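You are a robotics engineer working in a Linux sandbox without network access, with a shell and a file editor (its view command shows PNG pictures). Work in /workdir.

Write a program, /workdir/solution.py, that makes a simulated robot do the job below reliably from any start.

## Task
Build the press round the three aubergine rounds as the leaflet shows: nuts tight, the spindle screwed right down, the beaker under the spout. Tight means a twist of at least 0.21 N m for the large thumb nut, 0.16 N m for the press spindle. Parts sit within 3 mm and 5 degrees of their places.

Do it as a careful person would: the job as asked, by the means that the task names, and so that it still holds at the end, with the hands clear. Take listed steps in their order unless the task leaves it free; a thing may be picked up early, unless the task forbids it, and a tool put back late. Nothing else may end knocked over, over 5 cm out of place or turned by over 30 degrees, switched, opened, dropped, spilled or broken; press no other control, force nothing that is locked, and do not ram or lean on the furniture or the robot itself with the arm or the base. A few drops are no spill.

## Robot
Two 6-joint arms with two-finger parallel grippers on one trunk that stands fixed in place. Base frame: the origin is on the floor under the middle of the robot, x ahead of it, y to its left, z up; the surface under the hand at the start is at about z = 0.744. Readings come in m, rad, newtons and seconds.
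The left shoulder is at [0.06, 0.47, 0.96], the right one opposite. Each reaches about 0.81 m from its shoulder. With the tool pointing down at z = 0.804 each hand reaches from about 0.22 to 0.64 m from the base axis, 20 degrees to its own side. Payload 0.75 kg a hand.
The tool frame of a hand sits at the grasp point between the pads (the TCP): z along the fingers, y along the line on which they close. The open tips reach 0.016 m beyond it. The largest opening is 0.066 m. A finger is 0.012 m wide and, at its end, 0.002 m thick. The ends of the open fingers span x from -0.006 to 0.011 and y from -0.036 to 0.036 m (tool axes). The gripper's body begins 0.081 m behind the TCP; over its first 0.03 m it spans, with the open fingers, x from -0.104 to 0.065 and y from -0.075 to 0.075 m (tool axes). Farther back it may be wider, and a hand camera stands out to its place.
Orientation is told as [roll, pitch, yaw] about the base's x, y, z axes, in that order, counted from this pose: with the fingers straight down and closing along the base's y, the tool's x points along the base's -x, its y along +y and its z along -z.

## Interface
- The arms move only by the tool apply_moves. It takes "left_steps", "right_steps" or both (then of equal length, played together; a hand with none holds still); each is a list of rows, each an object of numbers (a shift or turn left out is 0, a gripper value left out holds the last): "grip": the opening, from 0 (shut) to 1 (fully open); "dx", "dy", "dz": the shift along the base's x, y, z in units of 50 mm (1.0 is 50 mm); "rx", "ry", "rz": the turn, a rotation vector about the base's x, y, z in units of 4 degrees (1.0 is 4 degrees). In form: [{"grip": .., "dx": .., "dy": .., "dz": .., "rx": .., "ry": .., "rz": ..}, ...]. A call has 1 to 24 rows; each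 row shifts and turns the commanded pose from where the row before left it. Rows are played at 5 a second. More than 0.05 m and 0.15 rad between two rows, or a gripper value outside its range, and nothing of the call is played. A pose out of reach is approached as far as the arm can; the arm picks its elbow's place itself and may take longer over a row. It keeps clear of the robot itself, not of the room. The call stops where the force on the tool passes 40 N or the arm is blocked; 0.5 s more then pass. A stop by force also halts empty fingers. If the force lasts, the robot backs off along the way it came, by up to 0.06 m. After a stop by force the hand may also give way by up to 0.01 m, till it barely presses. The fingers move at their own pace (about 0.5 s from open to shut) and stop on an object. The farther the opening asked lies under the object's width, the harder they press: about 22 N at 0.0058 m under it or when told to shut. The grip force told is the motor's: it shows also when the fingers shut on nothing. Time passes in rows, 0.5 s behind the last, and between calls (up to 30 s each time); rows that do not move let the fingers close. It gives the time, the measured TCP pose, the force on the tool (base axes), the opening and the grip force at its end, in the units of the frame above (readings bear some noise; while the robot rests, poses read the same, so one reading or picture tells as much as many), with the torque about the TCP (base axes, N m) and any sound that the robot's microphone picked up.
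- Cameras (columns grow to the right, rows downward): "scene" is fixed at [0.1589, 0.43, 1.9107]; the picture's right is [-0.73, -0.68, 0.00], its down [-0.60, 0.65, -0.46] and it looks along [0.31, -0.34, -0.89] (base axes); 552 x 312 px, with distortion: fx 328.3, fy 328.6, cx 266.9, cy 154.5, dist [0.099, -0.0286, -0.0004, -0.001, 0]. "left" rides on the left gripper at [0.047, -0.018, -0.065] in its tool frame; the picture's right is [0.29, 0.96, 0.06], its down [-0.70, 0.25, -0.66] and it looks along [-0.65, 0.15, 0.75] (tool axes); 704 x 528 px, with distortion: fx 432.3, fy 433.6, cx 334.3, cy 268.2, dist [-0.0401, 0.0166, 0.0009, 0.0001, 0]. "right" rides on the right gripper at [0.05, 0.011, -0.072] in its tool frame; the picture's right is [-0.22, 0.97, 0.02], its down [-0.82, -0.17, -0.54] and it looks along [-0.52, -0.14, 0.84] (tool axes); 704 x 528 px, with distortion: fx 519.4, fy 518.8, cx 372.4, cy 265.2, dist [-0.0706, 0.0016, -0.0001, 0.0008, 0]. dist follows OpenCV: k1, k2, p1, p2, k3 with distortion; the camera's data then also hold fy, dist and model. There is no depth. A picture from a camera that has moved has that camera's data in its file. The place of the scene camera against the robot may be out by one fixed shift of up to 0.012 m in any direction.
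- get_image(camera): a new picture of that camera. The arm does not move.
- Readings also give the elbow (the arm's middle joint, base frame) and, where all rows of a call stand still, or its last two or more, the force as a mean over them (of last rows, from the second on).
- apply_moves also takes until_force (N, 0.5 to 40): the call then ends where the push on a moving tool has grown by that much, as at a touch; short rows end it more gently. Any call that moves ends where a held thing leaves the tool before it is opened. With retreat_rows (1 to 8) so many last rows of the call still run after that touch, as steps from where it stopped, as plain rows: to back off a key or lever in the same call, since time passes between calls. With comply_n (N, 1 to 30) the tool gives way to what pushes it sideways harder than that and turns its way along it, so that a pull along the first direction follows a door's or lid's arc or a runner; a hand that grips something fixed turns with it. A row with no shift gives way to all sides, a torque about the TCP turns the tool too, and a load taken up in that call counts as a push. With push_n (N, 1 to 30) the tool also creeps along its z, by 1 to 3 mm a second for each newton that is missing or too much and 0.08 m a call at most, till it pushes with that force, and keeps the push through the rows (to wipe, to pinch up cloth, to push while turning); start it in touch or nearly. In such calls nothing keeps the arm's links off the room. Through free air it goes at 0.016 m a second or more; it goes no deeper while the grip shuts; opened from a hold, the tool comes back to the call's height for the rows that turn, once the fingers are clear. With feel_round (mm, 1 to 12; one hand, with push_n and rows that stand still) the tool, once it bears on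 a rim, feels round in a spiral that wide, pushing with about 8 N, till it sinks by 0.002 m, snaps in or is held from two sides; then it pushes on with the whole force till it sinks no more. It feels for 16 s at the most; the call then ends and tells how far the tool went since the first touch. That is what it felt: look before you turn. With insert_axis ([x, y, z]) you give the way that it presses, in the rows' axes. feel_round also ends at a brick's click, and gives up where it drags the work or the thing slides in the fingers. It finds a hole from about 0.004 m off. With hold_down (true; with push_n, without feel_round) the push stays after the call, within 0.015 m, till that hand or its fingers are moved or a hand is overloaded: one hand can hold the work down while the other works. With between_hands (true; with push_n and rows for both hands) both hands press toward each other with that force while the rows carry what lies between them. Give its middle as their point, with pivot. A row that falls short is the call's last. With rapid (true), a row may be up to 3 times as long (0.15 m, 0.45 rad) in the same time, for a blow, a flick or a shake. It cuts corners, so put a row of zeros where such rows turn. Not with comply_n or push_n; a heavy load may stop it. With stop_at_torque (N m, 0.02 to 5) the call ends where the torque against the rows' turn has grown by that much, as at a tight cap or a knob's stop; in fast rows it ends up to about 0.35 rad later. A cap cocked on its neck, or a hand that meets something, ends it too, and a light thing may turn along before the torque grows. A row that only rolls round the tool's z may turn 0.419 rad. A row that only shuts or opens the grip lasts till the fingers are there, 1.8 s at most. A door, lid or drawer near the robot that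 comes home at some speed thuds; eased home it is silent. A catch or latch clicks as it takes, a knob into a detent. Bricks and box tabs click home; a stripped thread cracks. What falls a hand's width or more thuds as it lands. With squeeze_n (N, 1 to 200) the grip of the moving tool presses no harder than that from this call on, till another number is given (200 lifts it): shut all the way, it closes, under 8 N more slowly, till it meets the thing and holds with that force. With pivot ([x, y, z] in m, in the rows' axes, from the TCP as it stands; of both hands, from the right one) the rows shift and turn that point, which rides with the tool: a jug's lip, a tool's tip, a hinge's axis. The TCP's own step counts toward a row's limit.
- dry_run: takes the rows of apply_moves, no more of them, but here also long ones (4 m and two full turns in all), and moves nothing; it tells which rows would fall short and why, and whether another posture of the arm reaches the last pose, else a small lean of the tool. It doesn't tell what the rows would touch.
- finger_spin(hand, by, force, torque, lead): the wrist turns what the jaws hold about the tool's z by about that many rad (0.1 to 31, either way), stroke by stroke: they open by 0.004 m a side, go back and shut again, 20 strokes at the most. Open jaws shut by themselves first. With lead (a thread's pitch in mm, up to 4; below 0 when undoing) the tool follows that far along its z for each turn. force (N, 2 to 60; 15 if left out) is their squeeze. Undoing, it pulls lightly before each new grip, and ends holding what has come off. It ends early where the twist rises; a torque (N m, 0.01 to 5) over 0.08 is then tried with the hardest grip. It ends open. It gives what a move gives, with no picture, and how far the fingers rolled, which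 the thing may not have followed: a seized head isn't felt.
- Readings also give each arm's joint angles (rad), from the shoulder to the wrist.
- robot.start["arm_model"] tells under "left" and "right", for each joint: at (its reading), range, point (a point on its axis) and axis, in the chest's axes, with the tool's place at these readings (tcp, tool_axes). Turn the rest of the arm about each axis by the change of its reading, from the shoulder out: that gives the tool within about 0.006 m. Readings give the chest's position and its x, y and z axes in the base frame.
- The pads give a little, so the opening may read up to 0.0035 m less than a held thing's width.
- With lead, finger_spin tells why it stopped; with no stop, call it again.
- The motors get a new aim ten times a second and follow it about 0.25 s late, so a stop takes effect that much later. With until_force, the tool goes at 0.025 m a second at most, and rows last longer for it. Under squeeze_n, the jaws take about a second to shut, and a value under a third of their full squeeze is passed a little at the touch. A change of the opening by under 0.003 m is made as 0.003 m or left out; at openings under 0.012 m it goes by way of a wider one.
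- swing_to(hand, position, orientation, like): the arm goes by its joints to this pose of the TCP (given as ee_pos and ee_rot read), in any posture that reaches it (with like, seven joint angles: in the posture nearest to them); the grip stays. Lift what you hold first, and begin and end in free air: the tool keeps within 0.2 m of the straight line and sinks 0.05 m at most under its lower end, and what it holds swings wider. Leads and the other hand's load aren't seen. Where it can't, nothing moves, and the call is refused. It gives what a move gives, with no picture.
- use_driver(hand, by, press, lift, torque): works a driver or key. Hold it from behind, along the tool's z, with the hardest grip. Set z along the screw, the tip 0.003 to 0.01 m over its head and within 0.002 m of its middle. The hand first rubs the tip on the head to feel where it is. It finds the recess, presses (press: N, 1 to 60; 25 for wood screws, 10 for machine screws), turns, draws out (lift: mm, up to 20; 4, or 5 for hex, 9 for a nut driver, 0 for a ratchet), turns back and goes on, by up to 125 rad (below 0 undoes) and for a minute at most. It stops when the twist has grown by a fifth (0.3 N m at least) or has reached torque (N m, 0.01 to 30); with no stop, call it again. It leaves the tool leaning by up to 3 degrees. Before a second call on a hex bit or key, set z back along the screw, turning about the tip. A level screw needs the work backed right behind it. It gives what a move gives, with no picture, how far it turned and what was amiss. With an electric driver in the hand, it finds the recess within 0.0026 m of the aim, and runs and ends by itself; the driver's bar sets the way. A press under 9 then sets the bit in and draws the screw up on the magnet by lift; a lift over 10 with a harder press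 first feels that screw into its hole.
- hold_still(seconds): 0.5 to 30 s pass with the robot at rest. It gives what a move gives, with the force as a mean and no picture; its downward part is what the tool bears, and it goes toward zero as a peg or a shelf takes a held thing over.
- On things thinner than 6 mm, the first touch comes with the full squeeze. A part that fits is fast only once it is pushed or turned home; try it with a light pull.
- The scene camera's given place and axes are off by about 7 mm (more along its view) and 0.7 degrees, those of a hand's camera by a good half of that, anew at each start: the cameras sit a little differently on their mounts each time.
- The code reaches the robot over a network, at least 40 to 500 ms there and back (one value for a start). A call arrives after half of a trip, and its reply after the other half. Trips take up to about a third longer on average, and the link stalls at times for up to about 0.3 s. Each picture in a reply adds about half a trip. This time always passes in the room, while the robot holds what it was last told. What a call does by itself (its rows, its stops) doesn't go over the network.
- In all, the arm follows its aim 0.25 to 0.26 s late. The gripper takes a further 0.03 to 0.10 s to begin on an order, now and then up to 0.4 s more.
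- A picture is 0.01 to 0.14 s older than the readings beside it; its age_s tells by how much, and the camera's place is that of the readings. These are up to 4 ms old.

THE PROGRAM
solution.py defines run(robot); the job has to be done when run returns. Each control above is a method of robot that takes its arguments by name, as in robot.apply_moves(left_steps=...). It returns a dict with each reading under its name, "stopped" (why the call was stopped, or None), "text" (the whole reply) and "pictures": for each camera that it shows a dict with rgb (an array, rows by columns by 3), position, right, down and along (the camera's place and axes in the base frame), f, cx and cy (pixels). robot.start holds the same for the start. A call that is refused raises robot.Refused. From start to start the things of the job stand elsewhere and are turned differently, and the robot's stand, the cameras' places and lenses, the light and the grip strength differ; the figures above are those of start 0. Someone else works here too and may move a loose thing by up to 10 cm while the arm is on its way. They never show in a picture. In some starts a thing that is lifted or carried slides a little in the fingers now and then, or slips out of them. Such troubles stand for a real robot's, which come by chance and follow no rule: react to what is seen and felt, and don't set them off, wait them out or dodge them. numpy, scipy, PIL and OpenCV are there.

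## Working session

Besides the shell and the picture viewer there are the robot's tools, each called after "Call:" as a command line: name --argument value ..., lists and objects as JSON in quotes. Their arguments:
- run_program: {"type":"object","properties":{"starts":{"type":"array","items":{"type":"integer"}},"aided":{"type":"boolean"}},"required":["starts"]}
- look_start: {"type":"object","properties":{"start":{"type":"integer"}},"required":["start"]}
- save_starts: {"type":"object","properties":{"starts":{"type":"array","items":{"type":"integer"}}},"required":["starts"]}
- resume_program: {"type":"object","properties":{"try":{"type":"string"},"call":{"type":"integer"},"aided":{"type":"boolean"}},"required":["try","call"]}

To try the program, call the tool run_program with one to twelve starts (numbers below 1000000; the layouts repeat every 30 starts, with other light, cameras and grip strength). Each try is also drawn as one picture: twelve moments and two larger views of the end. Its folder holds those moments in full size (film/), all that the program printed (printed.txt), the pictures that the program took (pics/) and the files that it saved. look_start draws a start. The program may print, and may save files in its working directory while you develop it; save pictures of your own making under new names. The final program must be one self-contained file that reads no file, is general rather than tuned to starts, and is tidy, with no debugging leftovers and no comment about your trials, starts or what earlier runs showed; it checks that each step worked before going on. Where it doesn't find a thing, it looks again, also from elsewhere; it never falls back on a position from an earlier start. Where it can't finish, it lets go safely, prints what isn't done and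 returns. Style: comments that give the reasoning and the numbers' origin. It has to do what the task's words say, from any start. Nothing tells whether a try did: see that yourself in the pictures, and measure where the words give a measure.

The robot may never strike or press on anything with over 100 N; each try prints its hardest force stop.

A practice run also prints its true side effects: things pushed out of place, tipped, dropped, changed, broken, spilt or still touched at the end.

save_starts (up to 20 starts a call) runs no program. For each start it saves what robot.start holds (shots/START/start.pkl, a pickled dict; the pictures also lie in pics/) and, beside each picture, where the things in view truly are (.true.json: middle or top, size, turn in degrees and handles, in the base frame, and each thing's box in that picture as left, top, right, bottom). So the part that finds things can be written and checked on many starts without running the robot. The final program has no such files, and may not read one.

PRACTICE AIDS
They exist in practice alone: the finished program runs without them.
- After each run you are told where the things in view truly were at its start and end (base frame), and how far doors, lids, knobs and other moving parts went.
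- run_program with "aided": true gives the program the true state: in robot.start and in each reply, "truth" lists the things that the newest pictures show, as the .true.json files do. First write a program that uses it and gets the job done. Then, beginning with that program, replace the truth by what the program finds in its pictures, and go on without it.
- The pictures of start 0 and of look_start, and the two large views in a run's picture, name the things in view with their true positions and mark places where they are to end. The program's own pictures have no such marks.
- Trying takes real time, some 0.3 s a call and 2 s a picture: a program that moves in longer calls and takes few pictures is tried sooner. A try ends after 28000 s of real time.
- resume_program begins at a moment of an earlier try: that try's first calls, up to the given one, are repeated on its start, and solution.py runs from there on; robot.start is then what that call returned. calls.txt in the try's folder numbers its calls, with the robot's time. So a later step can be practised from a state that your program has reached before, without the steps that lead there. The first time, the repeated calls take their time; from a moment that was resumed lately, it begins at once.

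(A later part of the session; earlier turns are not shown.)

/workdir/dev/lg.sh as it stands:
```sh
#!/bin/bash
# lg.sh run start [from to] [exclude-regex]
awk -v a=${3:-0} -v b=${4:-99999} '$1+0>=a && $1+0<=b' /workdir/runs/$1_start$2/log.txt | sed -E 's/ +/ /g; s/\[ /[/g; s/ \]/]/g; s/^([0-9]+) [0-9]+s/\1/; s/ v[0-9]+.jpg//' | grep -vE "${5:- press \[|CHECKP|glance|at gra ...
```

```bash
cd /workdir; cat src/50_arms.py src/60_room.py
```

```text
# ---------------------------------------------------------------- driving the arms

# Friction leaves each joint so far (rad) behind its aim, whichever way it last went; measured in small steps.
SLACK = np.array([2, 17, 7.5, 3, 4.5, 2.7]) / 1000
# Each joint also sags by so much (rad) per m of the hand's lever, and the shoulder's slack grows with that lever.
SAG = np.array([0, 46, 16, 28, 25, 0]) / 1000
# How far an arm may be from its drawing: joint zeros, the shoulder's seat, the camera's seat (m, rad).
FAULT_SIZES = np.r_[20, 8, 6, 40, 40, 50, [1.5] * 3, [8] * 3, [0.6] * 3, [4] * 3] / 1000
FULL_SQUEEZE = 200
NEARLY_STRAIGHT = 0.95      # of the elbow


class Mishap(Exception):
    """A step went wrong in a way that another attempt may mend."""


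class NoWay(Mishap):
    """No clear path leads where an arm should go."""


class Lost(Mishap):
    """A part has to be looked for."""
    WHY = "is not where it was"

    def __init__(self, part):
        super().__init__(f"the {part.kind.name} {self.WHY}")
        self.part = part


class Slipped(Lost):
    WHY = "has slipped out of the fingers"


class Arm:
    """One arm. q are its joints as read; T is where the tool truly is, given the arm's faults."""

    def __init__(self, rig, side):
        start = rig.robot.start
        self.rig, self.side = rig, side
        self.sign = 1 if side == "left" else -1
        self.shoulder = np.add(start["chest position"], start["arm_model"][side]["point"][1])
        self.faults = np.zeros(18)
        self.held = self.hold = None        # the part in the fingers, and its pose in the tool frame
        self.read(start)
        self.way, self.bias, self.slack = np.zeros(6), np.zeros(6), SLACK.copy()
        self.aim = self.q + self.lag(self.q)
        self.lag_doubt = np.diag(np.r_[[0.002] * 3, [0.005] * 3, 0.2 * SLACK, 0.15 * SLACK] ** 2)
        self.told_mount = inv(self.told) @ Picture(start["pictures"][side]).T
        self.mount = self.told_mount

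    def read(self, reply):
        turned = Rotation.from_euler("xyz", reply[self.side + "_ee_rot"]).as_matrix()
        self.told = frame(turned @ DOWN, reply[self.side + "_ee_pos"])
        self.q = backward(self.shoulder, self.told)
        self.opening = reply[self.side + "_opening"]
        if self.held:
            self.held.T = self.T @ self.hold

    @property
    def other(self):
        return self.rig.arms[self.sign > 0]

    def forearm(self, q):
        elbow, wrist, _ = links(self.shoulder, q + self.faults[:6])
        along = unit(wrist - elbow)
        across = unit(np.cross(UP, along))
        return frames(np.stack([along, across, np.cross(along, across)], -1), elbow)

    def body(self):
        shape = Shape().join(hand_shape(round(self.opening / MM)), self.T, 0)
        return Body(shape.join(forearm_shape(), self.forearm(self.q)), np.eye(4))

    def clouds(self, q):
        """For each posture, points all over the hand, its load and the forearm."""
        load = [put(self.hold, self.held.kind.points)] if self.held else []
        hand = np.concatenate([*hand_points(round(self.opening / MM))[:2], *load])
        return np.concatenate([put(self.true_pose(q), hand), put(self.forearm(q), forearm_points())], 1)

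    def true_pose(self, q, faults=None):
        faults = self.faults if faults is None else faults
        return nudged(shift(*self.shoulder), faults[6:12]) @ forward(0, q + faults[:6])

    def joints(self, T):
        return backward(0, inv(nudged(shift(*self.shoulder), self.faults[6:12])) @ T) - self.faults[:6]

    def camera(self, faults=None):
        """The camera in the tool frame."""
        return nudged(np.eye(4), (self.faults if faults is None else faults)[12:]) @ self.mount

    @property
    def T(self):
        return self.true_pose(self.q)

    def look(self):
        picture = Picture(self.rig.robot.get_image(camera=self.side)["pictures"][self.side])
        self.q = backward(self.shoulder, picture.T @ inv(self.told_mount))
        picture.arm, picture.q, picture.opening = self, self.q, self.opening
        picture.screens = [self.other.body()]
        return self.place_camera(picture)

    def place_camera(self, picture):
        tool = self.true_pose(picture.q)
        picture.T = tool @ self.camera()
        picture.cover(fingers_shape(picture.opening), tool)
        return picture

    def find_mount(self, pictures):
        """The open fingers, dark in every picture, show where the camera truly sits."""
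        light = np.percentile([picture.rgb.max(2) for picture in pictures], 75, axis=0)
        shadow = np.minimum(light, np.percentile(light, 22) + 60)
        data = self.rig.robot.start["pictures"][self.side]
        picture = Picture({**data, "rgb": np.dstack([shadow] * 3), "dist": np.zeros(5)})
        picture.T, picture.grain = self.told_mount, 1.5
        fingers, fits = Body(fingers_shape(WIDEST), np.eye(4)), []
        # A camera's told place is worst along its view.
        for deeper in np.arange(-24, 25, 6) * MM:
            fingers.T = shift(*deeper * picture.T[:3, 2])
            search([picture], fingers, doubt(4.5, 0.25), tries=8000)
            refine([picture], [fingers], {fingers: (np.eye(4), doubt(8, 0.25))}, reaches=(10, 6, 4, 3, 2))
            fits.append((agreement([picture], fingers)[0], fingers.T))
        score, found = max(fits, key=lambda fit: fit[0])
        note("mount", [fit[0] for fit in fits], found[:3, 3] @ picture.T[:3, :3] * 1000)
        if score < 0.4:
            raise Mishap(f"the {self.side} camera does not show its fingers")
        picture.T = self.mount = inv(found) @ self.told_mount
        picture.cover(fingers.shape, np.eye(4))
        self.view = picture         # tells which points of the tool frame the camera sees

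    def lag(self, q):
        lever = joint_rates(q)[2]
        return self.bias + SAG * lever + self.way * self.slack * [1, 0.1 - 1.9 * lever[1], 1, 1, 1, 1]

    def aims(self, path):
        """What to ask of the joints so that they follow the path in spite of their friction."""
        # A joint with next to nothing to do is left in the middle of its slack, where nothing stirs it.
        busy = abs(np.array(path) - self.q).max(0) > np.array([0.5, 0.6, 1, 2, 1.5, 2]) / 1000
        out, last, self.way = [], self.q, np.zeros(6)
        for q in path:
            moves = busy & (abs(q - last) > 0.0004)
            self.way = np.where(moves, np.sign(q - last), self.way)
            last = np.where(moves, q, last)
            out.append(np.clip(q + self.lag(q), *STOPS))
        return out

    def learn_lag(self, travel):
        """A Kalman filter for the commanded pose, the sag and the slack, after a move through free air.

        Each call lands some 0.5 mm off at random, and leaves the commanded pose 0.3 mm further astray.
        """
        to_joints = np.linalg.pinv(joint_rates(self.q))
        travel = min(travel, 1)
        self.lag_doubt += np.diag(np.r_[[0.0003] * 3, [0.0005] * 3, 0.4 * travel * SLACK, 0.15 * travel * SLACK] ** 2)
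        seen = np.c_[-to_joints, np.eye(6), np.diag(self.way)]
        scatter = to_joints @ doubt(0.45, 0.14)
        noise = scatter @ scatter.T + np.diag((0.0005 + self.slack * (self.way == 0)) ** 2)
        gain = self.lag_doubt @ seen.T @ np.linalg.inv(seen @ self.lag_doubt @ seen.T + noise)
        change = gain @ (self.aim - self.q - self.lag(self.q))
        self.lag_doubt -= gain @ seen @ self.lag_doubt
        self.aim = self.aim + to_joints @ change[:6]
        self.bias += change[6:12]
        self.slack = np.clip(self.slack + change[12:], 0.4 * SLACK, 1.8 * SLACK)

    def rows(self, aims):
        rows = []
        for aim in aims:
            for count in itertools.count(int(abs(aim - self.aim).max() / 0.25) + 1):
                q = np.linspace(self.aim, aim, count + 1)
                steps = tool_steps(q[:-1], q[1:])
                if row_shares(steps).max() < 0.99:
                    break
            rows += [dict(zip(("dx", "dy", "dz", "rx", "ry", "rz"), step))
                     for step in (steps / np.repeat([0.05, 4 * DEG], 3)).tolist()]
            self.aim = aim
        return rows

    def reset_aim(self):
        """A row that fell short leaves the commanded pose out of reach; swing_to sets it outright."""
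        self.aim = np.clip(self.q, LOWEST, HIGHEST)
        T = forward(self.shoulder, self.aim)
        self.rig.call("swing_to", hand=self.side, position=T[:3, 3].tolist(),
                      orientation=Rotation.from_matrix(T[:3, :3] @ DOWN).as_euler("xyz").tolist(),
                      like=np.insert(self.aim, 2, 0).tolist())

    def line(self, T, step, start=None):
        """Joints along the straight way to T, so far apart."""
        start = self.T if start is None else start
        whole = gap(T, start)
        count = int(max(norm(whole[:3]), 0.2 * norm(whole[3:])) / step) + 1
        return [self.joints(nudged(start, whole * k / count)) for k in range(1, count + 1)]

    def lifted(self, q, heights):
        """Joints that hold the tool so much higher than q does.

        If the shoulder of a nearly straight arm rises while its elbow bends, their friction reads as 35 N, and a
        load takes that past the 40 N that stop the arm. So the elbow yields nothing, and the tool drifts outward.
        """
        T, shifts = self.true_pose(q), np.outer(heights, UP)
        if self.held and q[2] < NEARLY_STRAIGHT:
            wrist = links(0, q)[1]
            shifts = unit(wrist + shifts) * np.maximum(norm(wrist + shifts), norm(wrist) + MM)[:, None] - wrist
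        return self.joints(frames(T[:3, :3], T[:3, 3] + shifts))

    def follow(self, path, **how):
        return self.rig.play({self: path}, **how)

    def go(self, T, step=0.012, **how):
        path = self.line(T, step)
        return self.follow(path + path[-1:], **how)

    def grip(self, width, squeeze=FULL_SQUEEZE):
        self.rig.call("apply_moves", **{self.side + "_steps": [{"grip": min(width / WIDEST, 1)}]}, squeeze_n=squeeze)


class Rig:
    """Both arms, and the calls to the robot."""

    def __init__(self, robot):
        self.robot = robot
        self.arms = self.left, self.right = Arm(self, "left"), Arm(self, "right")

    def call(self, control, **arguments):
        try:
            reply = self.reply = getattr(self.robot, control)(**arguments)
        except self.robot.Refused as refusal:
            raise Mishap(f"{control} was refused: {refusal}") from refusal
        for arm in self.arms:
            arm.read(reply)
        return reply

    def play(self, paths, touching=False, **options):
        """Lead arms along joint paths together. Tells whether they got through without a stop."""
        before = {arm: arm.q for arm in paths}
        through = self.send({arm: arm.rows(arm.aims(path)) for arm, path in paths.items()}, **options)
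        for arm in paths:
            trace(arm, paths[arm], touching, through)
            if through and not touching:
                arm.learn_lag(abs(arm.q - before[arm]).max())
        return through

    def send(self, rows, **options):
        length = max(map(len, rows.values()))
        for first in range(0, length, 24):
            reply = self.call("apply_moves", **options, **{
                arm.side + "_steps": (steps + [{"dx": 0.0}] * (length - len(steps)))[first:first + 24]
                for arm, steps in rows.items()})
            cut_short = reply["stopped"] or "out of reach" in reply["text"]
            for arm in rows if cut_short else ():
                arm.aim = arm.q.copy()
                arm.lag_doubt[:6, :6] += doubt(4, 0.6) ** 2
                if not reply["stopped"]:
                    note("SHORT", [k + str(v) for k, v in reply.items() if "out of reach" in k])
                    arm.reset_aim()
            for arm in rows:
                if arm.held and (arm.opening < 0.6 * MM or "left the tool" in (reply["stopped"] or "")):
                    part, arm.held = arm.held, None
                    raise Slipped(part)
            if cut_short:
                return False
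        return True

    def scene(self):
        return Picture(self.robot.get_image(camera="scene")["pictures"]["scene"])


def fit_faults(arms, press, sightings):
    """Set both arms' faults and the press's pose so that all pictures agree. Returns the press's size factor.

    Each sighting is a picture, the press's pose in its camera's frame, and the information on that pose.
    """
    weights = []
    for picture, _, information in sightings:
        # Beside the picture's own noise, an arm's pose is good to 0.4 mm and 0.1 degrees at the camera.
        noise = doubt(0.4, 0.1, lever=press.T[:3, 3] - picture.eye)
        weights.append(np.linalg.inv(np.linalg.cholesky(noise @ noise.T + 6 * np.linalg.inv(information + np.eye(6)))))
    # The press stands level, and that fixes the frame.
    sizes = np.r_[0.03, 0.03, 0.03, 0.0001, 0.0001, 0.2, 0.05, FAULT_SIZES, FAULT_SIZES]

    def misfits(x):
        x, out = x * sizes, []
        for (picture, seen, _), weight in zip(sightings, weights):
            faults = x[7:].reshape(2, -1)[arms.index(picture.arm)]
            camera = picture.arm.true_pose(picture.q, faults) @ picture.arm.camera(faults)
            out.append(weight @ gap(camera @ frame(seen[:3, :3], seen[:3, 3] * (1 + x[6])), nudged(press.T, x[:6])))
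        return np.array(out)

    x = np.zeros(len(sizes))
    for tolerance in (100, 20, 6, 6, 6):
        now = misfits(x)
        trust = 1 / (1 + (norm(now)[:, None] / tolerance) ** 2)
        J = np.array([((misfits(x + 1e-4 * d) - now) * trust).ravel() for d in np.eye(len(x))]).T / 1e-4
        x -= np.linalg.solve(J.T @ J + np.eye(len(x)), J.T @ (now * trust).ravel() + x)
    x *= sizes
    press.T = nudged(press.T, x[:6])
    for arm, faults in zip(arms, x[7:].reshape(2, -1)):
        arm.faults = faults
    return 1 + x[6]
# ---------------------------------------------------------------- keeping clear

AROUND = unit(np.array([way for way in itertools.product((-1.0, 0, 1), repeat=3) if any(way)]))


def skin(solids, step):
    """Points all over the solids, which are given by their corners, about step apart."""
    def between(a, b):
        return np.linspace(a, b, int(norm(b - a).max() / step * 1.5) + 2)

    points = []
    for corners in solids:
        low, high = np.split(corners, 2)
        for rings in (between(low, high), between(low, low.mean(0)), between(high, high.mean(0))):
            points.append(between(rings, np.roll(rings, 1, 1)).reshape(-1, 3))
    points = np.concatenate(solids + points)
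    return points[np.unique(np.round(points / step), axis=0, return_index=True)[1]]


@cache
def hand_points(opening_mm):
    """Points in the tool frame: on the fingertips, sparsely on the rest of the hand, and densely on that."""
    solids = hand_shape(opening_mm).corners
    tips, fingers, body = solids[0:6:3], solids[1:3] + solids[4:6], solids[6:]
    return (np.concatenate([*tips, skin(tips, 5 * MM)]), np.r_[skin(fingers, 14 * MM), skin(body, 17 * MM)],
            np.concatenate([skin([solid], 7 * MM) for solid in fingers + body]))


@cache
def forearm_points():
    return skin(forearm_shape().corners, 20 * MM)


class Heights:
    """A map of how high things reach. A pose that clears it can also be come to from straight above."""
    CELL, CORNER, SIZE = 1.5 * MM, np.array([0.1, -0.7]), (570, 1000)
    MARGINS = (0, 1.5, 3, 6, 12, 21)        # mm

    def __init__(self, bodies, ground):
        self.map = np.full(self.SIZE, ground, np.float32)
        for body in bodies:
            placed = Shape().join(body.shape, body.T, 0)
            for planes, corners in zip(placed.solids, placed.corners):
                self.stamp(planes, corners)

    def cells(self, points):
        index = ((points[..., :2] - self.CORNER) / self.CELL + 0.5).astype(np.int32)
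        return tuple(np.clip(index[..., k], 0, self.SIZE[k] - 1) for k in (0, 1))

    def stamp(self, planes, corners):
        patch = tuple(slice(index.min(), index.max() + 1) for index in self.cells(corners))
        xy = np.moveaxis(np.mgrid[patch], 0, -1) * self.CELL + self.CORNER
        up = planes[:, 2] >= 0
        z = (planes[:, 3] + 0.3 * MM - xy @ planes[:, :2].T) / (planes[:, 2] + np.where(up, 1e-6, -1e-6))
        top = z[..., up].min(-1)
        self.map[patch] = np.maximum(self.map[patch], top * (top > z[..., ~up].max(-1)))

    @cached_property
    def grown(self):
        sizes = [2 * round(margin * MM / self.CELL) + 1 for margin in self.MARGINS]
        return np.dstack([cv2.dilate(self.map, cv2.getStructuringElement(cv2.MORPH_ELLIPSE, (size, size))) + margin * MM
                          for size, margin in zip(sizes, self.MARGINS)])

    def margin(self, clouds):
        """For each cloud of points, the widest margin (mm) that it keeps; -1 where it touches."""
        return np.array([-1, *self.MARGINS])[(self.grown[self.cells(clouds)] < clouds[..., 2:]).all(-2).sum(-1)]

    def clearance(self, poses, points, denser=None):
        """The margin that the points keep at each pose. Where it is tight, the denser points decide."""
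        batches = np.array_split(poses, len(poses) * len(points) // 100000 + 1)
        kept = np.concatenate([self.margin(put(T, points)) for T in batches])
        if denser is not None:
            tight = (0 <= kept) & (kept < self.MARGINS[-1])
            kept[tight] = self.clearance(poses[tight], denser)
        return kept


def sweep(a, b, pace):
    """Joints from a to b, a left out, in steps that take that share of a row."""
    q = np.linspace(a, b, 9)
    count = int(max(8 * row_shares(tool_steps(q[:-1], q[1:])).max(), abs(b - a).max() / 0.22) / pace) + 1
    return np.linspace(a, b, count + 1)[1:]


def eased(before, path):
    """The path with its last step drawn out, so that the arm catches up before it stops or turns a corner."""
    last = [before, *path][-2]
    return [*path[:-1], *(path[-1] + (last - path[-1]) * k for k in (0.3, 0, 0))]


def raised(arm, q, lift):
    """The TCP so much higher: straight up if the joints allow, else tipped outward or drawn in a little."""
    T = shift(z=lift) @ arm.true_pose(q)
    outward, across, _ = about(2, q[0]).T
    tip, draw = (grid.ravel() for grid in np.meshgrid(np.arange(0, 1, 0.06), np.arange(0, 0.3, 0.01)))
    R = Rotation.from_rotvec(np.outer(-tip, across)).as_matrix() @ T[:3, :3]
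    options = arm.joints(frames(R, T[:3, 3] - np.outer(draw, outward)))
    return options[(0.15 * tip + draw + 99 * np.maximum(min(leeway(q), 0.2) - leeway(options), 0)).argmin()]


class Room:
    """Where one arm can go with what it holds, among the things and the other arm."""

    def __init__(self, arm, heights):
        self.arm, self.heights = arm, heights
        other = arm.other
        # The robot itself keeps its wrists farther apart than their shapes need.
        self.other = cKDTree(np.r_[other.clouds(other.q[None])[0], links(other.shoulder, other.q)[1] + 0.06 * AROUND])
        # Both arms are known by scattered points, and may be 20 mm closer than these. If they are that close
        # already, they still have to get apart.
        self.berth = min(20, self.apart(arm.clouds(arm.q[None]))[0] - 9)

    def apart(self, clouds):
        """How many mm each cloud keeps from the other arm, as far as it matters."""
        return self.other.query(clouds[:, ::2], distance_upper_bound=0.042)[0].min(1) / MM

    def margins(self, postures):
        out, dense = [], hand_points(round(self.arm.opening / MM))[2]
        for q in np.array_split(postures, len(postures) // 100 + 1):
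            clouds = self.arm.clouds(q)
            kept = self.heights.margin(clouds)
            tight = (0 <= kept) & (kept < Heights.MARGINS[-1])
            kept[tight] = np.minimum(kept[tight], self.heights.clearance(self.arm.true_pose(q[tight]), dense))
            out.append(np.minimum(kept, np.maximum(self.apart(clouds) - self.berth, -1)))
        return np.concatenate(out)

    def escape(self, q, margin):
        """A straight way from q out to where the arm has that margin, which nowhere gets tighter."""
        arm = self.arm
        now = self.margins(q[None])[0]
        if now >= margin:
            return q[None]
        T, (outward, across, _) = arm.true_pose(q), about(2, q[0]).T
        level = [-outward, across - outward, -across - outward, across, -across, outward]
        ways = [UP, UP - 0.3 * outward, -T[:3, 2], *[unit(way) + UP for way in level], *level]
        # A load that touches something may be threaded on it.
        for way in unit(np.array(ways[:1] if arm.held and now < 0 else ways)):
            far, upward = np.arange(0.005, 0.2, 0.005), way[2] > 0.99
            path = arm.lifted(q, far) if upward else arm.joints(frames(T[:3, :3], T[:3, 3] + np.outer(far, way)))
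            path = np.r_[[q], path]
            path = path[np.minimum.accumulate(leeway(path)) > min(leeway(q), 0) - 0.04]
            kept = self.margins(path)
            out = (kept >= margin).argmax()
            if out and kept[:out].min() >= min(now, 6) and (upward or (kept[8:out] >= 0).all()):
                return path[np.linspace(0, out, out // 4 + 2).astype(int)]

    def connect(self, start, goal, margin):
        """The corners of the shortest clear way between two postures, by way of higher and drawn-in ones."""
        def clear(a, b):
            between = sweep(a, b, margin / 70)
            return all(self.margins(q).min() >= margin for q in (between[::-5], between))

        if clear(start, goal):
            return [start, goal]
        ends, random = np.array([start, goal]), np.random.default_rng(0)
        higher = [raised(self.arm, q, lift) for q in (*ends, ends.mean(0)) for lift in (0.03, 0.07, 0.13, 0.2, 0.3)]
        drawn_in = [np.r_[q[0], -0.3, 1.75, wrist] for q in ends for wrist in (q[3:], (0, 1.3, q[5]))]
        nodes = np.r_[ends, higher, drawn_in]
        nodes = np.r_[nodes, np.clip(random.choice(nodes, 50) + random.normal(0, 0.3, (50, 6)), LOWEST, HIGHEST)]
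        nodes = nodes[self.margins(nodes) >= margin]
        lengths = norm((nodes - nodes[:, None]) * [1, 1, 1, 0.6, 0.6, 0.5]) + 0.2
        checked = set()
        for _ in range(150):
            way, toward = [0], dijkstra(lengths, indices=1, return_predecessors=True)[1]
            while way[-1] > 1 or way == [0]:
                way.append(toward[way[-1]])
            if way[-1] < 0:
                break
            for a, b in zip(way, way[1:]):
                if (a, b) not in checked and not clear(nodes[a], nodes[b]):
                    lengths[a, b] = lengths[b, a] = 0
                    break
                checked.add((a, b))
            else:
                return list(nodes[way])

    def unbend(self, q, goal, margin):
        """Corners by which to begin drawing in a nearly straight arm.

        The shoulder goes first, and a little too far, so that its friction and the elbow's don't add up.
        """
        bend = min(goal[2], NEARLY_STRAIGHT + 0.1) - q[2]
        if q[2] > NEARLY_STRAIGHT or bend < (0.02 if self.arm.held else 0.2):
            return []
        up = np.minimum(q + [0, -0.5 * bend - 0.05, -0.01, 0, 0.5 * bend * np.cos(q[3]), 0], HIGHEST)
        bent = np.maximum(up + [0, 0.01, bend, 0, -bend * np.cos(q[3]), 0], LOWEST)
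        return [up, bent] if self.margins(np.r_[sweep(q, up, 0.2), sweep(up, bent, 0.2)]).min() >= margin else []

    def route(self, goal):
        """A clear path of joints to the goal, if there is one. The less room, the slower."""
        for margin, pace in ((21, 0.88), (12, 0.5), (6, 0.25)):
            out, back = self.escape(self.arm.q, margin), self.escape(goal, margin)
            if out is None or back is None:
                continue
            first = [out[-1], *self.unbend(out[-1], goal, margin)]
            rest = self.connect(first[-1], back[-1], margin)
            if rest:
                path = list(out)
                for a, b in itertools.pairwise(first + rest[1:]):
                    path += eased(a, sweep(a, b, pace if min(a[2], b[2]) > 0.85 else 0.6 * pace))
                return path[1:] + (eased(back[-1], back[-2::-1]) if len(back) > 1 else [])

    def viewpoints(self, targets, distance):
        """Clear poses from which one of the targets shows just past the fingertips, and the camera's place in each."""
        arm = self.arm
        eye = arm.camera()[:3, 3]
        # On some brackets that is at the picture's rim; then the target goes between the fingers.
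        marks = np.array([(x, 0, 0.016) for x in np.arange(0.016, -0.03, -0.002)])
        sight = unit(marks[(arm.view.pixels(marks)[:, 1] > 135).argmax()] - eye)
        aside, lean, roll, far = (grid.ravel() for grid in np.meshgrid(
            np.arange(-60, 61, 30) * DEG, np.arange(-20, 61, 10) * DEG, np.arange(-160, 161, 40) * DEG,
            distance * np.array([1, 1.2, 1.45, 1.9])))
        targets = np.random.default_rng(0).choice(targets, len(far))
        R = leaned(heading((targets - arm.shoulder).T) + aside, lean, roll)
        poses = frames(R, targets - R @ eye - far[:, None] * (R @ sight))
        poses = np.r_[poses[leeway(arm.joints(poses)) > 0.1], [arm.T]]
        poses = poses[(arm.joints(poses)[:, 2] > 0.75) & (self.margins(arm.joints(poses)) >= 21)]
        # The other hand needs room to go down with its load, and up again.
        for sink in (-0.03, 0.04, 0.08, 0.12) if arm.other.held else ():
            poses = poses[self.apart(arm.clouds(arm.joints(poses))[:, ::3] + sink * UP) > 30]
        if not len(poses):
            raise Mishap("there is no place to look from")
        return poses, (poses @ np.r_[eye, 1])[:, :3]
```

```bash
cd /workdir; cat src/40_kinematics.py; cat src/65_planning.py; cat dev/h.py | head -80
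```

```text
# ---------------------------------------------------------------- the arms' build (from arm_model)

UPPER_ARM, FOREARM, HAND, KINK = 0.30586, 0.3, 0.19975, 0.19597
# The joints are kept off their stops, off a straight elbow and off a straight wrist.
LOWEST = np.array([-1.45, -0.7, 0.48, -1.7, 0.25, -2.95])
HIGHEST = np.array([1.45, 1.2, 2.3, 1.7, 2.1, 2.95])
STOPS = np.array([[-3, -1.8, 0.25, -3, -1.8, -3.04], [3, 1.215, 3.1, 3, 2.19, 3.04]])
DOWN = np.diag([-1.0, 1, -1])
WIDEST = 0.066
LIFTABLE = 10.15        # N m; the shoulder stalls at about 10.45


def about(axis, angles):
    R = np.zeros((*np.shape(angles), 3, 3))
    i, j = (axis + 1) % 3, (axis + 2) % 3
    R[..., axis, axis] = 1
    R[..., i, i] = R[..., j, j] = np.cos(angles)
    R[..., j, i] = np.sin(angles)
    R[..., i, j] = -R[..., j, i]
    return R


def frames(R, p):
    T = np.zeros((*np.broadcast_shapes(R.shape[:-2], np.shape(p)[:-1]), 4, 4))
    T[..., :3, :3], T[..., :3, 3], T[..., 3, 3] = R, p, 1
    return T


def leaned(toward, lean, roll=0.0):
    """Tool axes with the fingers leaning from straight down toward a heading."""
    return about(2, toward) @ about(1, -lean) @ DOWN @ about(2, roll)


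def links(shoulder, q):
    """Elbow, wrist and tool axes for the joints (waist, shoulder, elbow, roll, pitch, roll)."""
    waist = about(2, q[..., 0])
    elbow = shoulder + UPPER_ARM * (waist @ about(1, q[..., 1] + KINK - np.pi / 2))[..., 0]
    forearm = waist @ about(1, q[..., 1] + q[..., 2] - np.pi / 2)
    axes = forearm @ about(0, q[..., 3]) @ about(1, q[..., 4]) @ about(0, q[..., 5]) @ about(1, np.pi / 2)
    return elbow, elbow + FOREARM * forearm[..., 0], axes


def forward(shoulder, q):
    _, wrist, axes = links(shoulder, q)
    return frames(axes, wrist + HAND * axes[..., 2])


def tool_steps(a, b):
    """How the tool shifts and turns from each of the joints a to those of b."""
    A, B = forward(0, a), forward(0, b)
    turns = Rotation.from_matrix(B[..., :3, :3] @ A[..., :3, :3].swapaxes(-1, -2)).as_rotvec()
    return np.c_[(B - A)[:, :3, 3], turns]


def joint_rates(q):
    """How the tool shifts and turns with each joint: 6 x 6."""
    return tool_steps(q, q + 1e-6 * np.eye(6)).T / 1e-6


def row_shares(steps):
    """How much each step takes of what a row may do, 0.05 m and 0.15 rad."""
    return np.maximum(norm(steps[:, :3]) / 0.05, norm(steps[:, 3:]) / 0.15)


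def backward(shoulder, T):
    """The joints for tool poses, elbow up and wrist bent down. Out of reach, the arm comes out straight."""
    x, y, z = np.moveaxis(T[..., :3, 3] - HAND * T[..., :3, 2] - shoulder, -1, 0)
    cosine = (x * x + y * y + z * z - UPPER_ARM ** 2 - FOREARM ** 2) / (2 * UPPER_ARM * FOREARM)
    bend = np.arccos(np.clip(cosine, -1, 1))
    rise = np.arctan2(z, np.hypot(x, y)) + np.arctan2(FOREARM * np.sin(bend), UPPER_ARM + FOREARM * np.cos(bend))
    waist = np.arctan2(y, x)
    W = about(1, rise - bend) @ about(2, -waist) @ T[..., :3, :3] @ about(1, -np.pi / 2)
    return np.stack([waist, np.pi / 2 - KINK - rise, bend + KINK, np.arctan2(W[..., 1, 0], -W[..., 2, 0]),
                     np.arccos(np.clip(W[..., 0, 0], -1, 1)), np.arctan2(W[..., 0, 1], W[..., 0, 2])], -1)


def leeway(q):
    """How far (rad) the joints are from their limits; below 0 the pose can't be held."""
    return np.minimum(q - LOWEST, HIGHEST - q).min(-1)


def shoulder_load(q, weight):
    """The torque (N m) on the shoulder from the arm's own weight, lumped at three points, and from a load."""
    elbow, wrist, axes = links(0, q)
    return norm((8 * elbow + 7.9 * wrist + (3.65 + weight) * (wrist + HAND * axes[..., 2]))[..., :2])
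# ---------------------------------------------------------------- choosing grips

# What it costs when the fingertips, the rest of the hand or the forearm keep only so many mm from other things.
CRAMP = ((-1, 0, 1.5, 3, 6, 12), (99, 3, 0.8, 0.3, 0, 0), (99, 12, 6, 2.5, 0.8, 0), (99, 30, 20, 10, 4, 0))
HOPELESS = 80       # a collision or a pose out of reach costs 99
REGRIP = 5          # the price of setting a part down to take it anew
# A part at the edge of reach can be taken at a slant, and then tips into the closing grip; or the fingers can
# come down wide open, astride of something. Each makeshift: its price, degrees of tilt and turn, mm more opening.
MAKESHIFTS = sorted((abs(tilt) / 4 + (tilt / 8) ** 2 + abs(yaw) / 2.5 + wider / 8, tilt, yaw, wider)
                    for tilt in (-24, -16, -8, -4, 0, 4, 8, 16, 24)
                    for yaw in (-36, -24, -12, -8, -4, 0, 4, 8, 12, 24, 36) for wider in (0, 16))


def strain(arm, poses, opening, heights, rise, limit=HOPELESS, give=0.0):
    """What speaks against each tool pose, if the hand also has to reach so much higher; exact up to the limit.

    give is how far the joints may pass the limits that plans keep to.
    """
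    q = arm.joints(poses)
    room = np.minimum(leeway(q), leeway(arm.joints(shift(z=rise) @ poses)))
    lean = np.arccos(np.clip(-poses[..., 2, 2], -1, 1))
    cost = 3 * np.clip(1 - room / 0.25, 0, 1) ** 2 + 0.7 * lean ** 2 + 0.2 * q[..., 3] ** 2 + 0.03 * q[..., 5] ** 2
    # Closing askew, one finger comes first and shoves the part.
    cost += 4 * abs(poses[..., 2, 1]) + 99 * (room < -give) + 99 * (lean > 92 * DEG)
    points = hand_points(opening)
    members = (poses, points[0]), (poses, *points[1:]), (arm.forearm(q), forearm_points())
    for (T, *clouds), prices in zip(members, CRAMP[1:]):
        worth = cost < limit
        cost[worth] += np.interp(heights.clearance(T[worth], *clouds), CRAMP[0], prices)
    return cost


def grip_costs(arm, kind, T, heights, spare, rise, makeshift=MAKESHIFTS[0], limits=HOPELESS):
    """For each of the kind's grasps on a part at T: the least cost, exact up to its limit, and that tool pose."""
    price, tilt, yaw, wider = makeshift
    square = T @ kind.likes @ np.array([grasp.tool for grasp in kind.grasps])[:, None]
    pads, hinges = square[..., :3, :] @ np.r_[PAD, 1], unit(np.cross(square[..., :3, 1], UP))
    R = Rotation.from_rotvec(hinges.reshape(-1, 3) * tilt * DEG).as_matrix().reshape(*hinges.shape, 3)
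    R = about(2, yaw * DEG) @ R @ square[..., :3, :3]
    poses = frames(R, pads - R @ PAD)
    openings = np.array([grasp.opening(spare) for grasp in kind.grasps])
    # A wide pinch that is far askew bears on two corners, and flips the part out.
    askew = np.array([grasp.width for grasp in kind.grasps]) * np.sin(max(abs(tilt), abs(yaw)) * DEG)
    prices = price + 2 * np.maximum(askew / MM - 7.5, 0)
    costs, limits = np.empty(poses.shape[:2]), (limits - prices)[:, None]
    for opening in set(openings):
        these = openings == opening
        costs[these] = strain(arm, poses[these], min(opening + wider, 66), heights, rise, limits[these])
        for k in map(tuple, np.argwhere(these[:, None] & (costs < limits)) if price else ()):
            # The open fingertips have to miss the part, and the nearly shut fingers whatever they are astride of.
            if (kind.shape.holds(put(inv(T) @ poses[k], hand_points(opening)[0])).any()
                    or wider and heights.margin(put(poses[k], hand_points(opening - 5)[2])) < 0):
                costs[k] = 99
    return costs.min(1) + prices, poses[np.arange(len(poses)), costs.argmin(1)]


class Leg(NamedTuple):
    """One carry: the arm takes the part by a grasp at a tool pose, and brings it to a spot, or else to its goal."""
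    cost: float
    arm: Arm
    grasp: Grasp
    pose: np.ndarray
    opening: float
    spot: np.ndarray


def first_leg(arms, part, goal, rise, heights, spots):
    """The beginning of the cheapest way to the goal, setting the part down on up to two of the spots."""
    kind = part.kind
    own = np.array([grasp.cost for grasp in kind.grasps])
    far = min(norm(part.middle - arm.shoulder) for arm in arms) > 0.66

    def take(makeshifts):
        legs, least = [], HOPELESS + 1
        for makeshift, (k, arm) in itertools.product(makeshifts, enumerate(arms)):
            rest = np.where(far & (own == DRAG), (own + onward).min() + 2 * REGRIP, own + onward[k])
            in_reach = norm(part.middle - arm.shoulder) < 0.8 + kind.radius
            if len(legs) < 2 or (in_reach and makeshift[0] + rest.min() + 1 < least):
                costs, poses = grip_costs(arm, kind, part.T, heights, 5, 0.025, makeshift, least - rest)
                costs += 5 * np.maximum(shoulder_load(arm.joints(poses), kind.weight) - LIFTABLE, 0)
                for T in part.missed:
                    costs += REGRIP * (norm((poses - T)[:, :3, :3]).max(1) < 0.3)
                best = (costs + rest).argmin()
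                legs.append(Leg((costs + rest)[best], arm, kind.grasps[best], poses[best],
                                (kind.grasps[best].opening(5) + makeshift[3]) * MM, [*spots, None][via[k, best]]))
                least = min(least, legs[-1].cost)
        return min(legs, key=lambda leg: leg.cost)

    # An unsteady grasp counts again where the part has to be fitted.
    onward = np.array([own if goal is None else own + grip_costs(arm, kind, goal, heights, 2.5, rise)[0]
                       for arm in arms])
    via = np.full(onward.shape, -1)
    direct = take(MAKESHIFTS[:1])
    if direct.cost < (own + onward).min() + REGRIP:
        return direct
    there = np.array([[grip_costs(arm, kind, T, heights, 5, 0.025)[0] for arm in arms] for T in spots])
    for _ in range(2 if len(spots) else 0):
        through = there + (there + own + onward).min((1, 2), keepdims=True) + REGRIP
        via = np.where(through.min(0) < onward, through.argmin(0), via)
        onward = np.minimum(onward, through.min(0))
    return take(MAKESHIFTS)


def easiest_order(arms, kind, press, bodies):
    """The order in which to fill a kind's places, and what each then costs.

    Staves get in each other's way: the one that is easiest with all others there comes last, and so on.
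    """
    own = np.array([grasp.cost for grasp in kind.grasps])
    left, order, costs = [Body(kind.shape, press @ place) for place in kind.places], [], []

    def cost(part):
        heights = Heights([body for body in (*bodies, *left) if body is not part], press[2, 3] - 0.01)
        goal = shift(z=kind.drop) @ part.T
        rise = press[2, 3] + kind.clear - goal[2, 3]
        return min((grip_costs(arm, kind, goal, heights, 2.5, rise)[0] + 2 * own + 99 * kind.too_low).min()
                   + REGRIP * (arm.side != kind.side) for arm in arms)

    while left:
        least, last = min((cost(left[k]), k) for k in (range(len(left)) if len(kind.places) > 3 else [-1]))
        order.insert(0, inv(press) @ left.pop(last).T)
        costs.insert(0, least)
    return order, costs


def best_stroke(arms, kind, seat, heights):
    """The arm and the tool poses of the best clockwise stroke for turning a part that is down in its seat.

    The press is too far off for an upright hand, so the hand leans, and swings round the thread's axis.
    Strokes are multiples of 45 degrees, so that the fingers meet the flats alike each time.
    """
    point, _, width, _ = kind.pinches[0]
    options = []
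    for arm, lean, roll in itertools.product(arms, np.arange(0, 61, 7.5) * DEG, (0, np.pi)):
        R = leaned(np.arange(180, -180, -7.5) * DEG, lean, roll)
        poses = frames(R, put(seat, np.multiply(point, kind.shape.mm)) - R @ PAD)
        cost = strain(arm, poses, round(width) + 10, heights, kind.drop)
        for count in (6, 12, 18, 24):
            worst = np.lib.stride_tricks.sliding_window_view(cost, count + 1).max(1)
            options.append((worst.min() + 20 / count, arm, poses[worst.argmin():][:count + 1]))
    return min(options, key=lambda option: option[0])
# ---- dev harness
import pickle,time,traceback,os
LOG=open('log.txt','w'); CALLS=[0]; T0=time.time(); SHOWN=[0]
np.set_printoptions(precision=2,suppress=True,linewidth=250)
def _f(a):
    if isinstance(a,(float,np.floating)): return f'{a:.3f}'
    if isinstance(a,list) and a and isinstance(a[0],(float,np.floating)): return str(np.array(a))
    return str(a)
def note(*a,show=None):
    tag=''
    if show:
        pics,bodies,others=show; ims=[]
        for p in pics:
            im=(255*(p.rgb[...,::-1]/255.)**.8).astype(np.uint8).copy()
            for b in bodies:
                o=Outline(p,b,[*bodies,*others])
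                if not len(o.pixels): continue
                off,w=p.nearest_edges(o.pixels,o.normals,3)
                for u,of,ww in zip(o.pixels,off,w): cv2.circle(im,tuple(np.round(u*8).astype(int)),5,(0,255,0) if ww>0 and abs(of)<1 else (255,100,0),-1,cv2.LINE_AA,3)
            ims.append(im[::-1,::-1])
        tag=f'v{CALLS[0]:04d}.jpg'; cv2.imwrite(tag,np.hstack(ims),[1,88])
    print(f'{CALLS[0]} {time.time()-T0:.0f}s',*map(_f,a),tag,file=LOG,flush=True)
TRACE=open('trace.txt','w')
def trace(arm,path,touching,through):
    r=arm.rig.reply
    print(CALLS[0],f"{r['clock']:.0f}",arm.side[0],len(path),'T' if touching else 'F',int(through),gap(arm.T,arm.true_pose(path[-1]))*1000,'dq',(arm.q-path[-1])*1000,'way',arm.way.astype(int),'q',arm.q,'F',r[arm.side+'_contact_force'],r[arm.side+'_torque'],f'{arm.opening*1000:.1f}',file=TRACE,flush=True)
class Counted:
    def __init__(s,r): s.r=r; s.start=r.start; s.Refused=r.Refused
    def __getattr__(s,k):
        if k.startswith('__'): raise AttributeError(k)
        def f(**a):
            out=getattr(s.r,k)(**a); CALLS[0]+=1
            if out.get('stopped'): note('STOP',out['stopped'])
            t=out.get('text','')
            for l in t.split('\n'):
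                if 'sound' in l.lower() or 'heard' in l.lower(): note('SOUND',l[:200])
            if out.get('truth'):
                for t in out['truth']: print(CALLS[0],t,file=TR,flush=True)
            return out
        return f
    def __reduce__(s): return (int,(0,))
TR=open('truth.txt','w')
class _P(pickle.Pickler):
    def persistent_id(s,o):
        if isinstance(o,type) and globals().get(o.__name__) is o and o.__module__==Body.__module__: return o.__name__
class _U(pickle.Unpickler):
    def persistent_load(s,k): return globals()[k]
def save(b,name):
    _P(open(f'cp_{name}.pkl','wb')).dump((CALLS[0],b)); note('CHECKPOINT',name)
def checkpoint(b): save(b,'survey' if b.steps and b.steps[0][0]=='build the press' else f'{len(b.steps):02d}'); note('NEXT',b.steps[:1] and b.steps[0][0])
def load(robot,f):
    CALLS[0],b=_U(open(f,'rb')).load(); b.rig.robot=Counted(robot); s=b.board.shape.mm/MM
    new={k.name:k for k in leaflet(s)}; b.kinds=list(new.values()); b.press.shape=base_shape(s); b.board.shape=board_shape(s)
    if any(k in f for k in ('019_','020_')):
        for o in (b.press,b.board): o.T=shift(z=-1.9*s*MM)@o.T
        for p in b.parts:
            if p.place is not None: p.place=shift(z=1.9*s*MM)@p.place
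            elif p not in (b.rig.left.held,b.rig.right.held): p.T=shift(z=-1.2*MM)@p.T
        if hasattr(b,'pl'): b.pl=shift(z=1.9*s*MM)@b.pl
    b.astray=[]
    for p in b.parts: p.kind=new[p.kind.name]; p.shape=p.kind.shape; p.missed=[]
    b.steps=[tuple(new[a.name] if isinstance(a,Kind) else a for a in st) for st in b.steps]
    return b
```

```bash
cd /workdir; grep -n "NEXT fit hoop" runs/046_start167/log.txt; n=$(grep "NEXT fit hoop" runs/046_start167/log.txt | cut -d' ' -f1); W=170 ./dev/lg.sh 046 167 $n $((n+75)); ./dev/tr.sh 046 167 $((n+16)) $((n+50)) | cut -c1-230; python dev/th.py 046 167 hoop $n $((n+80)) 2; sed -n 1,200p src/20_shapes.py | grep -n -A12 -E "^(BOARD|def hoop_shape|def base_shape|FLOOR|POST_Y)"
```

```text
147:318 937s NEXT fit hoop 
318 followed sleeve 0.511 [-0.36 -0.29 -0.47 -4.75 0.88 0.01]
318 checked 0.609 0.277 [-0.43 -0.16 -0.47] 
318 NEXT fit hoop 
325 followed hoop 0.559 [-1.25 0.39 -0.45 -0.11 -3.55 2.83]
327 plan hoop right 6.217 3.729 [-0.35 -0.35 -0.87] [0.46 0.19 -0.86] False 
331 gripped 4.100 3.729 [-1.17 -0.32 -1.27 -1.78 2.39 1.33] 
332 turn 0.749 
339 followed hoop 0.512 [-0.35 -0.6 0.33 18.38 19.84 -35.47]
346 followed hoop 0.496 [-0.25 0.15 0.33 0.05 1.65 -1.19]
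347 peck [0. 0.] [0.12 0.01 -10.01] [0.1 2.1 3.6] 
348 placed [4.68 5.66 36.31 54.54 -46.52 9.76] 
356 followed hoop 0.270 [0. 0. 0. 0. 0. 0.]
356 checked 0.000 0.000 [0. -0. 0.] 
368 followed hoop 0.270 [0. 0. 0. 0. 0. 0.]
368 checked 0.000 0.000 [0. 0. 0.] 
368 MISHAP the hoop is not where it was ['persist', 'fit', 'examine'] 
379 hoop [0.16 0.12 0.12 0.11 0.1 0.09] 
379 hoop [0.17 0.16 0.16 0.16 0.16 0.16 0.15 0.15 0.15 0.14 0.14 0.13 0.13 0.12 0.12] 
379 hoop [0.18 0.17 0.16 0.16 0.15 0.14] 
379 hoop [0.2 0.19 0.19 0.19 0.18 0.18 0.18 0.17 0.17 0.17 0.17 0.16 0.16 0.15 0.13] 
379 hunted 0.454 0.060 1
390 hoop [0.19 0.19 0.16 0.14 0.12 0.11] 
390 hoop [0.18 0.17 0.16 0.16 0.16 0.15 0.15 0.15 0.14 0.14 0.13 0.13 0.13 0.13 0.13] 
390 hoop [0.21 0.2 0.18 0.13 0.13 0.13] 
390 hoop [0.28 0.25 0.25 0.22 0.22 0.2 0.2 0.2 0.18 0.17 0.17 0.17 0.16 0.14 0.13] 
390 hunted 0.500 0.136 1
334 756 r 28 F 1 [-0.93 0.85 -0.85 -2.03 6.2 -2.48] dq [1.41 7.87 -13.36 1.5 10.28 5.5] way [1 -1 1 1 -1 -1] q [1. 0.79 0.61 0.04 1.22 -0.11] F [11.8, 19.4, -0.6] [0.12, 0.19, -0.02] 4.1
335 760 l 18 F 1 [0.32 0.32 0.94 0.41 3.95 3.37] dq [1.11 1.8 -5.66 -0.97 4.43 -6.77] way [-1 1 -1 -1 -1 1] q [-0.3 0.42 1.08 -0.75 1.61 1.51] F [-17.5, 5.7, -7.7] [0.09, -0.07, 0.11] 65.5
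337 763 l 12 F 1 [-0.71 0.34 3.18 -3.83 -6.8 -1.18] dq [-1.02 -7.74 -0.19 2.59 0.26 -0.96] way [-1 -1 1 1 -1 -1] q [-0.73 -0.31 2.15 -0.2 0.42 0.89] F [10.3, -6.4, 3.0] [0.13, 0.28, -0.04] 65.5
340 765 r 2 F 1 [0.5 -0.5 -0.82 1.02 2.16 -4.42] dq [-1.21 -1.94 6.37 0.59 -4.26 3.55] way [1 -1 1 -1 -1 -1] q [1. 0.78 0.64 0.03 1.2 -0.15] F [12.1, 17.0, -3.1] [0.22, 0.15, -0.02] 4.1
341 767 r 4 F 1 [-0.37 -0.27 1.18 -1.39 1.6 -5.2] dq [1.03 -0.85 -3.03 -3.16 5.58 7.59] way [1 -1 1 1 -1 -1] q [1. 0.76 0.83 0.03 1.03 -0.16] F [17.2, 24.5, 0.2] [-0.18, 0.28, -0.01] 4.1
342 772 l 23 F 1 [-0.38 0.36 -1.89 -0.06 -2.44 -1.41] dq [0.22 -3.21 11.53 0.7 -7.09 8.13] way [1 1 -1 -1 1 1] q [-0.3 0.57 0.98 -0.75 1.56 2.25] F [-15.4, 4.1, -3.9] [0.11, -0.17, 0.14] 65.5
344 775 l 11 F 1 [0.7 0.42 -2.27 4.11 1.61 -6.47] dq [2.14 6.43 -1.76 0.11 3.56 8.46] way [-1 -1 1 1 -1 -1] q [-0.44 -0.01 1.84 -0.71 0.94 1.19] F [13.6, -5.0, 2.2] [0.08, 0.19, -0.24] 65.5
347 778 r 8 T 1 [-0.04 -0.23 -5.18 -5.86 -1.24 7.11] dq [-0.06 4.57 7.4 0.1 -7.37 -8.73] way [-1 1 1 1 -1 -1] q [1. 0.77 0.87 0.03 0.99 -0.18] F [0.1, 2.1, 3.6] [-0.45, -0.04, -0.05] 4.1
348 780 r 7 T 1 [4.68 5.66 36.81 54.54 -46.52 9.76] dq [-0.73 -47.99 -10.68 -2.97 -11.92 -12.14] way [1 1 1 1 -1 -1] q [1. 0.76 0.98 0.04 0.81 -0.19] F [2.0, 2.6, 23.2] [-0.24, 0.03, 0.06] 2.6
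350 783 r 5 F 1 [0.1 1.02 6.53 10.4 -6.46 2.89] dq [0.17 -8.14 -2.49 2.23 -1.47 -3.59] way [1 -1 -1 -1 1 1] q [1. 0.74 0.93 0.03 0.87 -0.19] F [-0.7, -0.7, -8.2] [0.31, -0.13, 0.0] 9.2
352 790 r 28 F 1 [0.78 -1.05 0.21 -2.47 -3.17 1.55] dq [-2.05 1.17 -1.59 -1.18 -3.43 -3.69] way [-1 -1 1 1 1 1] q [-0.36 -0.44 1.93 -0.02 1.64 -0.37] F [11.1, -2.4, 5.5] [-0.25, -0.33, 0.01] 9.2
353 792 l 10 F 1 [-0.18 0.04 2.39 -3.7 -5.17 2.45] dq [-0.92 -5.65 1. 2.36 -2.04 -4.41] way [-1 1 -1 1 -1 1] q [-0.63 0.04 1.79 -0.15 0.77 1.6] F [-8.0, 6.3, -2.5] [0.16, 0.31, 0.0] 65.5
355 798 l 22 F 1 [-0.05 0.38 -1.92 -0.02 4.23 2.96] dq [0.87 1.94 0.62 -4.29 0.31 -2.02] way [-1 1 -1 1 1 1] q [-1.32 0.7 1.06 1. 1.49 2.45] F [-2.4, 10.4, 0.4] [-0.13, 0.13, -0.12] 65.5
358 806 l 32 F 1 [0.67 -0.58 0.41 -3.24 8.62 -3.32] dq [-3.49 7.56 -7.08 0.06 8.72 -0.17] way [1 -1 1 -1 1 -1] q [0.38 -0.43 1.93 -0.05 1.65 0.37] F [10.2, 2.1, 4.5] [0.21, -0.26, -0.01] 65.5
361 815 r 26 F 1 [0.37 1.32 -2.34 -4.34 -1.05 3.81] dq [1.27 7.93 -5.64 -2.28 0.18 -2.33] way [1 1 1 -1 -1 1] q [1.02 0.53 1.31 -0.39 0.9 -1.32] F [2.1, 4.6, 6.9] [-0.23, 0.2, -0.15] 65.9
363 820 r 21 F 1 [-1.58 -0.5 -2.91 -2.26 1.32 8.01] dq [0.7 3.61 2.31 -2.11 2.74 -7.11] way [-1 1 -1 1 1 -1] q [0.46 0.93 0.99 0.89 1.32 -1.82] F [-21.0, -9.1, 3.1] [-0.12, -0.24, -0.22] 65.9
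365 825 r 19 F 1 [0.53 -0.86 4.94 7.62 -1.79 0.81] dq [-2.69 -7.73 -2.28 3.26 1.76 -3.85] way [1 -1 1 -1 -1 1] q [1.06 0.55 0.95 -0.23 1.36 -0.03] F [11.3, 17.8, 3.5] [-0.02, 0.18, 0.04] 65.9
367 828 r 11 F 1 [-1.38 0.22 -1.61 -3.59 6.04 2.58] dq [1.62 1.95 1.44 -1.19 2.91 2.32] way [-1 1 1 1 1 -1] q [0.46 0.71 1.08 0.87 1.39 -1.01] F [4.5, 3.3, 4.2] [-0.19, 0.06, 0.13] 65.9
331 hoop [0.666, -0.239, 0.761] yaw 67.0 tilt 0
332 hoop [0.664, -0.238, 0.78] yaw 66.0 tilt 1
333 hoop [0.454, 0.058, 0.99] yaw 106.0 tilt 2
340 hoop [0.455, 0.058, 0.99] yaw 108.0 tilt 0
341 hoop [0.454, 0.058, 0.943] yaw 108.0 tilt 0
347 hoop [0.455, 0.058, 0.931] yaw 109.0 tilt 5
348 hoop [0.455, 0.059, 0.93] yaw 109.0 tilt 7
9:POST_Y, POST_TOP, STUD_TOP = 85, 190, 228
10-BLOCK_TOP, SLOT_BOTTOM, FLOOR = 64, 57.9, 73.9      # what the sleeves, the staves and the rounds stand on
11:BOARD = 12                                          # its thickness
12-
13-
14:def base_shape(scale):
15-    """The origin is under the middle of the foot, the spout points along -x."""
16-    shape = Shape(scale, 3)
17-    shape.box((-61.8, 61.8), (-99.8, 99.8), (2.5, 10.4), bevel=2)
18-    shape.box((-119.1, -61), (-29.7, 29.7), (2.5, 5.4), bevel=1)
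19-    shape.cylinder(27, 10.4, 49.4, top=0, foot=0, sides=0)
20-    shape.cylinder(65.9, 49.4, 70, bevel=1).circle(62.6, 70)
21-    shape.prism(ngon(8, 56.8), 70, FLOOR, foot=0, sides=0)
22-    shape.box((-78, -64), (-7.9, 7.9), (50.3, 57.8), bevel=1.5)
23-    for k in range(8):
24-        slot = put(turn(UP, k * np.pi / 4), [(*p, FLOOR) for p in rectangle((39.45, 52.6), (-13.55, 13.55))])
25-        for i in range(4):
26-            shape.line(slot[i - 1], slot[i])
--
48:def hoop_shape(scale):
49-    shape = Shape(scale).tube(54.7, 58.7, 0.2, 13.8)
50-    for side in (1, -1):
51-        shape.box((-14.9, 14.9), (side * 56, side * 99.8), (0.2, 13.8))
52-        shape.circle(8.7, 13.8, (0, side * POST_Y)).circle(8.7, 0.2, (0, side * POST_Y), -1)
53-    return shape
54-
55-
56-def plate_shape(scale):
57-    shape = Shape(scale, 2).cylinder(36.8, 0, 11.8, bevel=0.7, foot=0).circle(36.8, 1.5, face=-1, wall=1)
58-    return shape.cylinder(11.4, 11.8, 40.4, bevel=0.7, foot=0.5)
59-
60-
```

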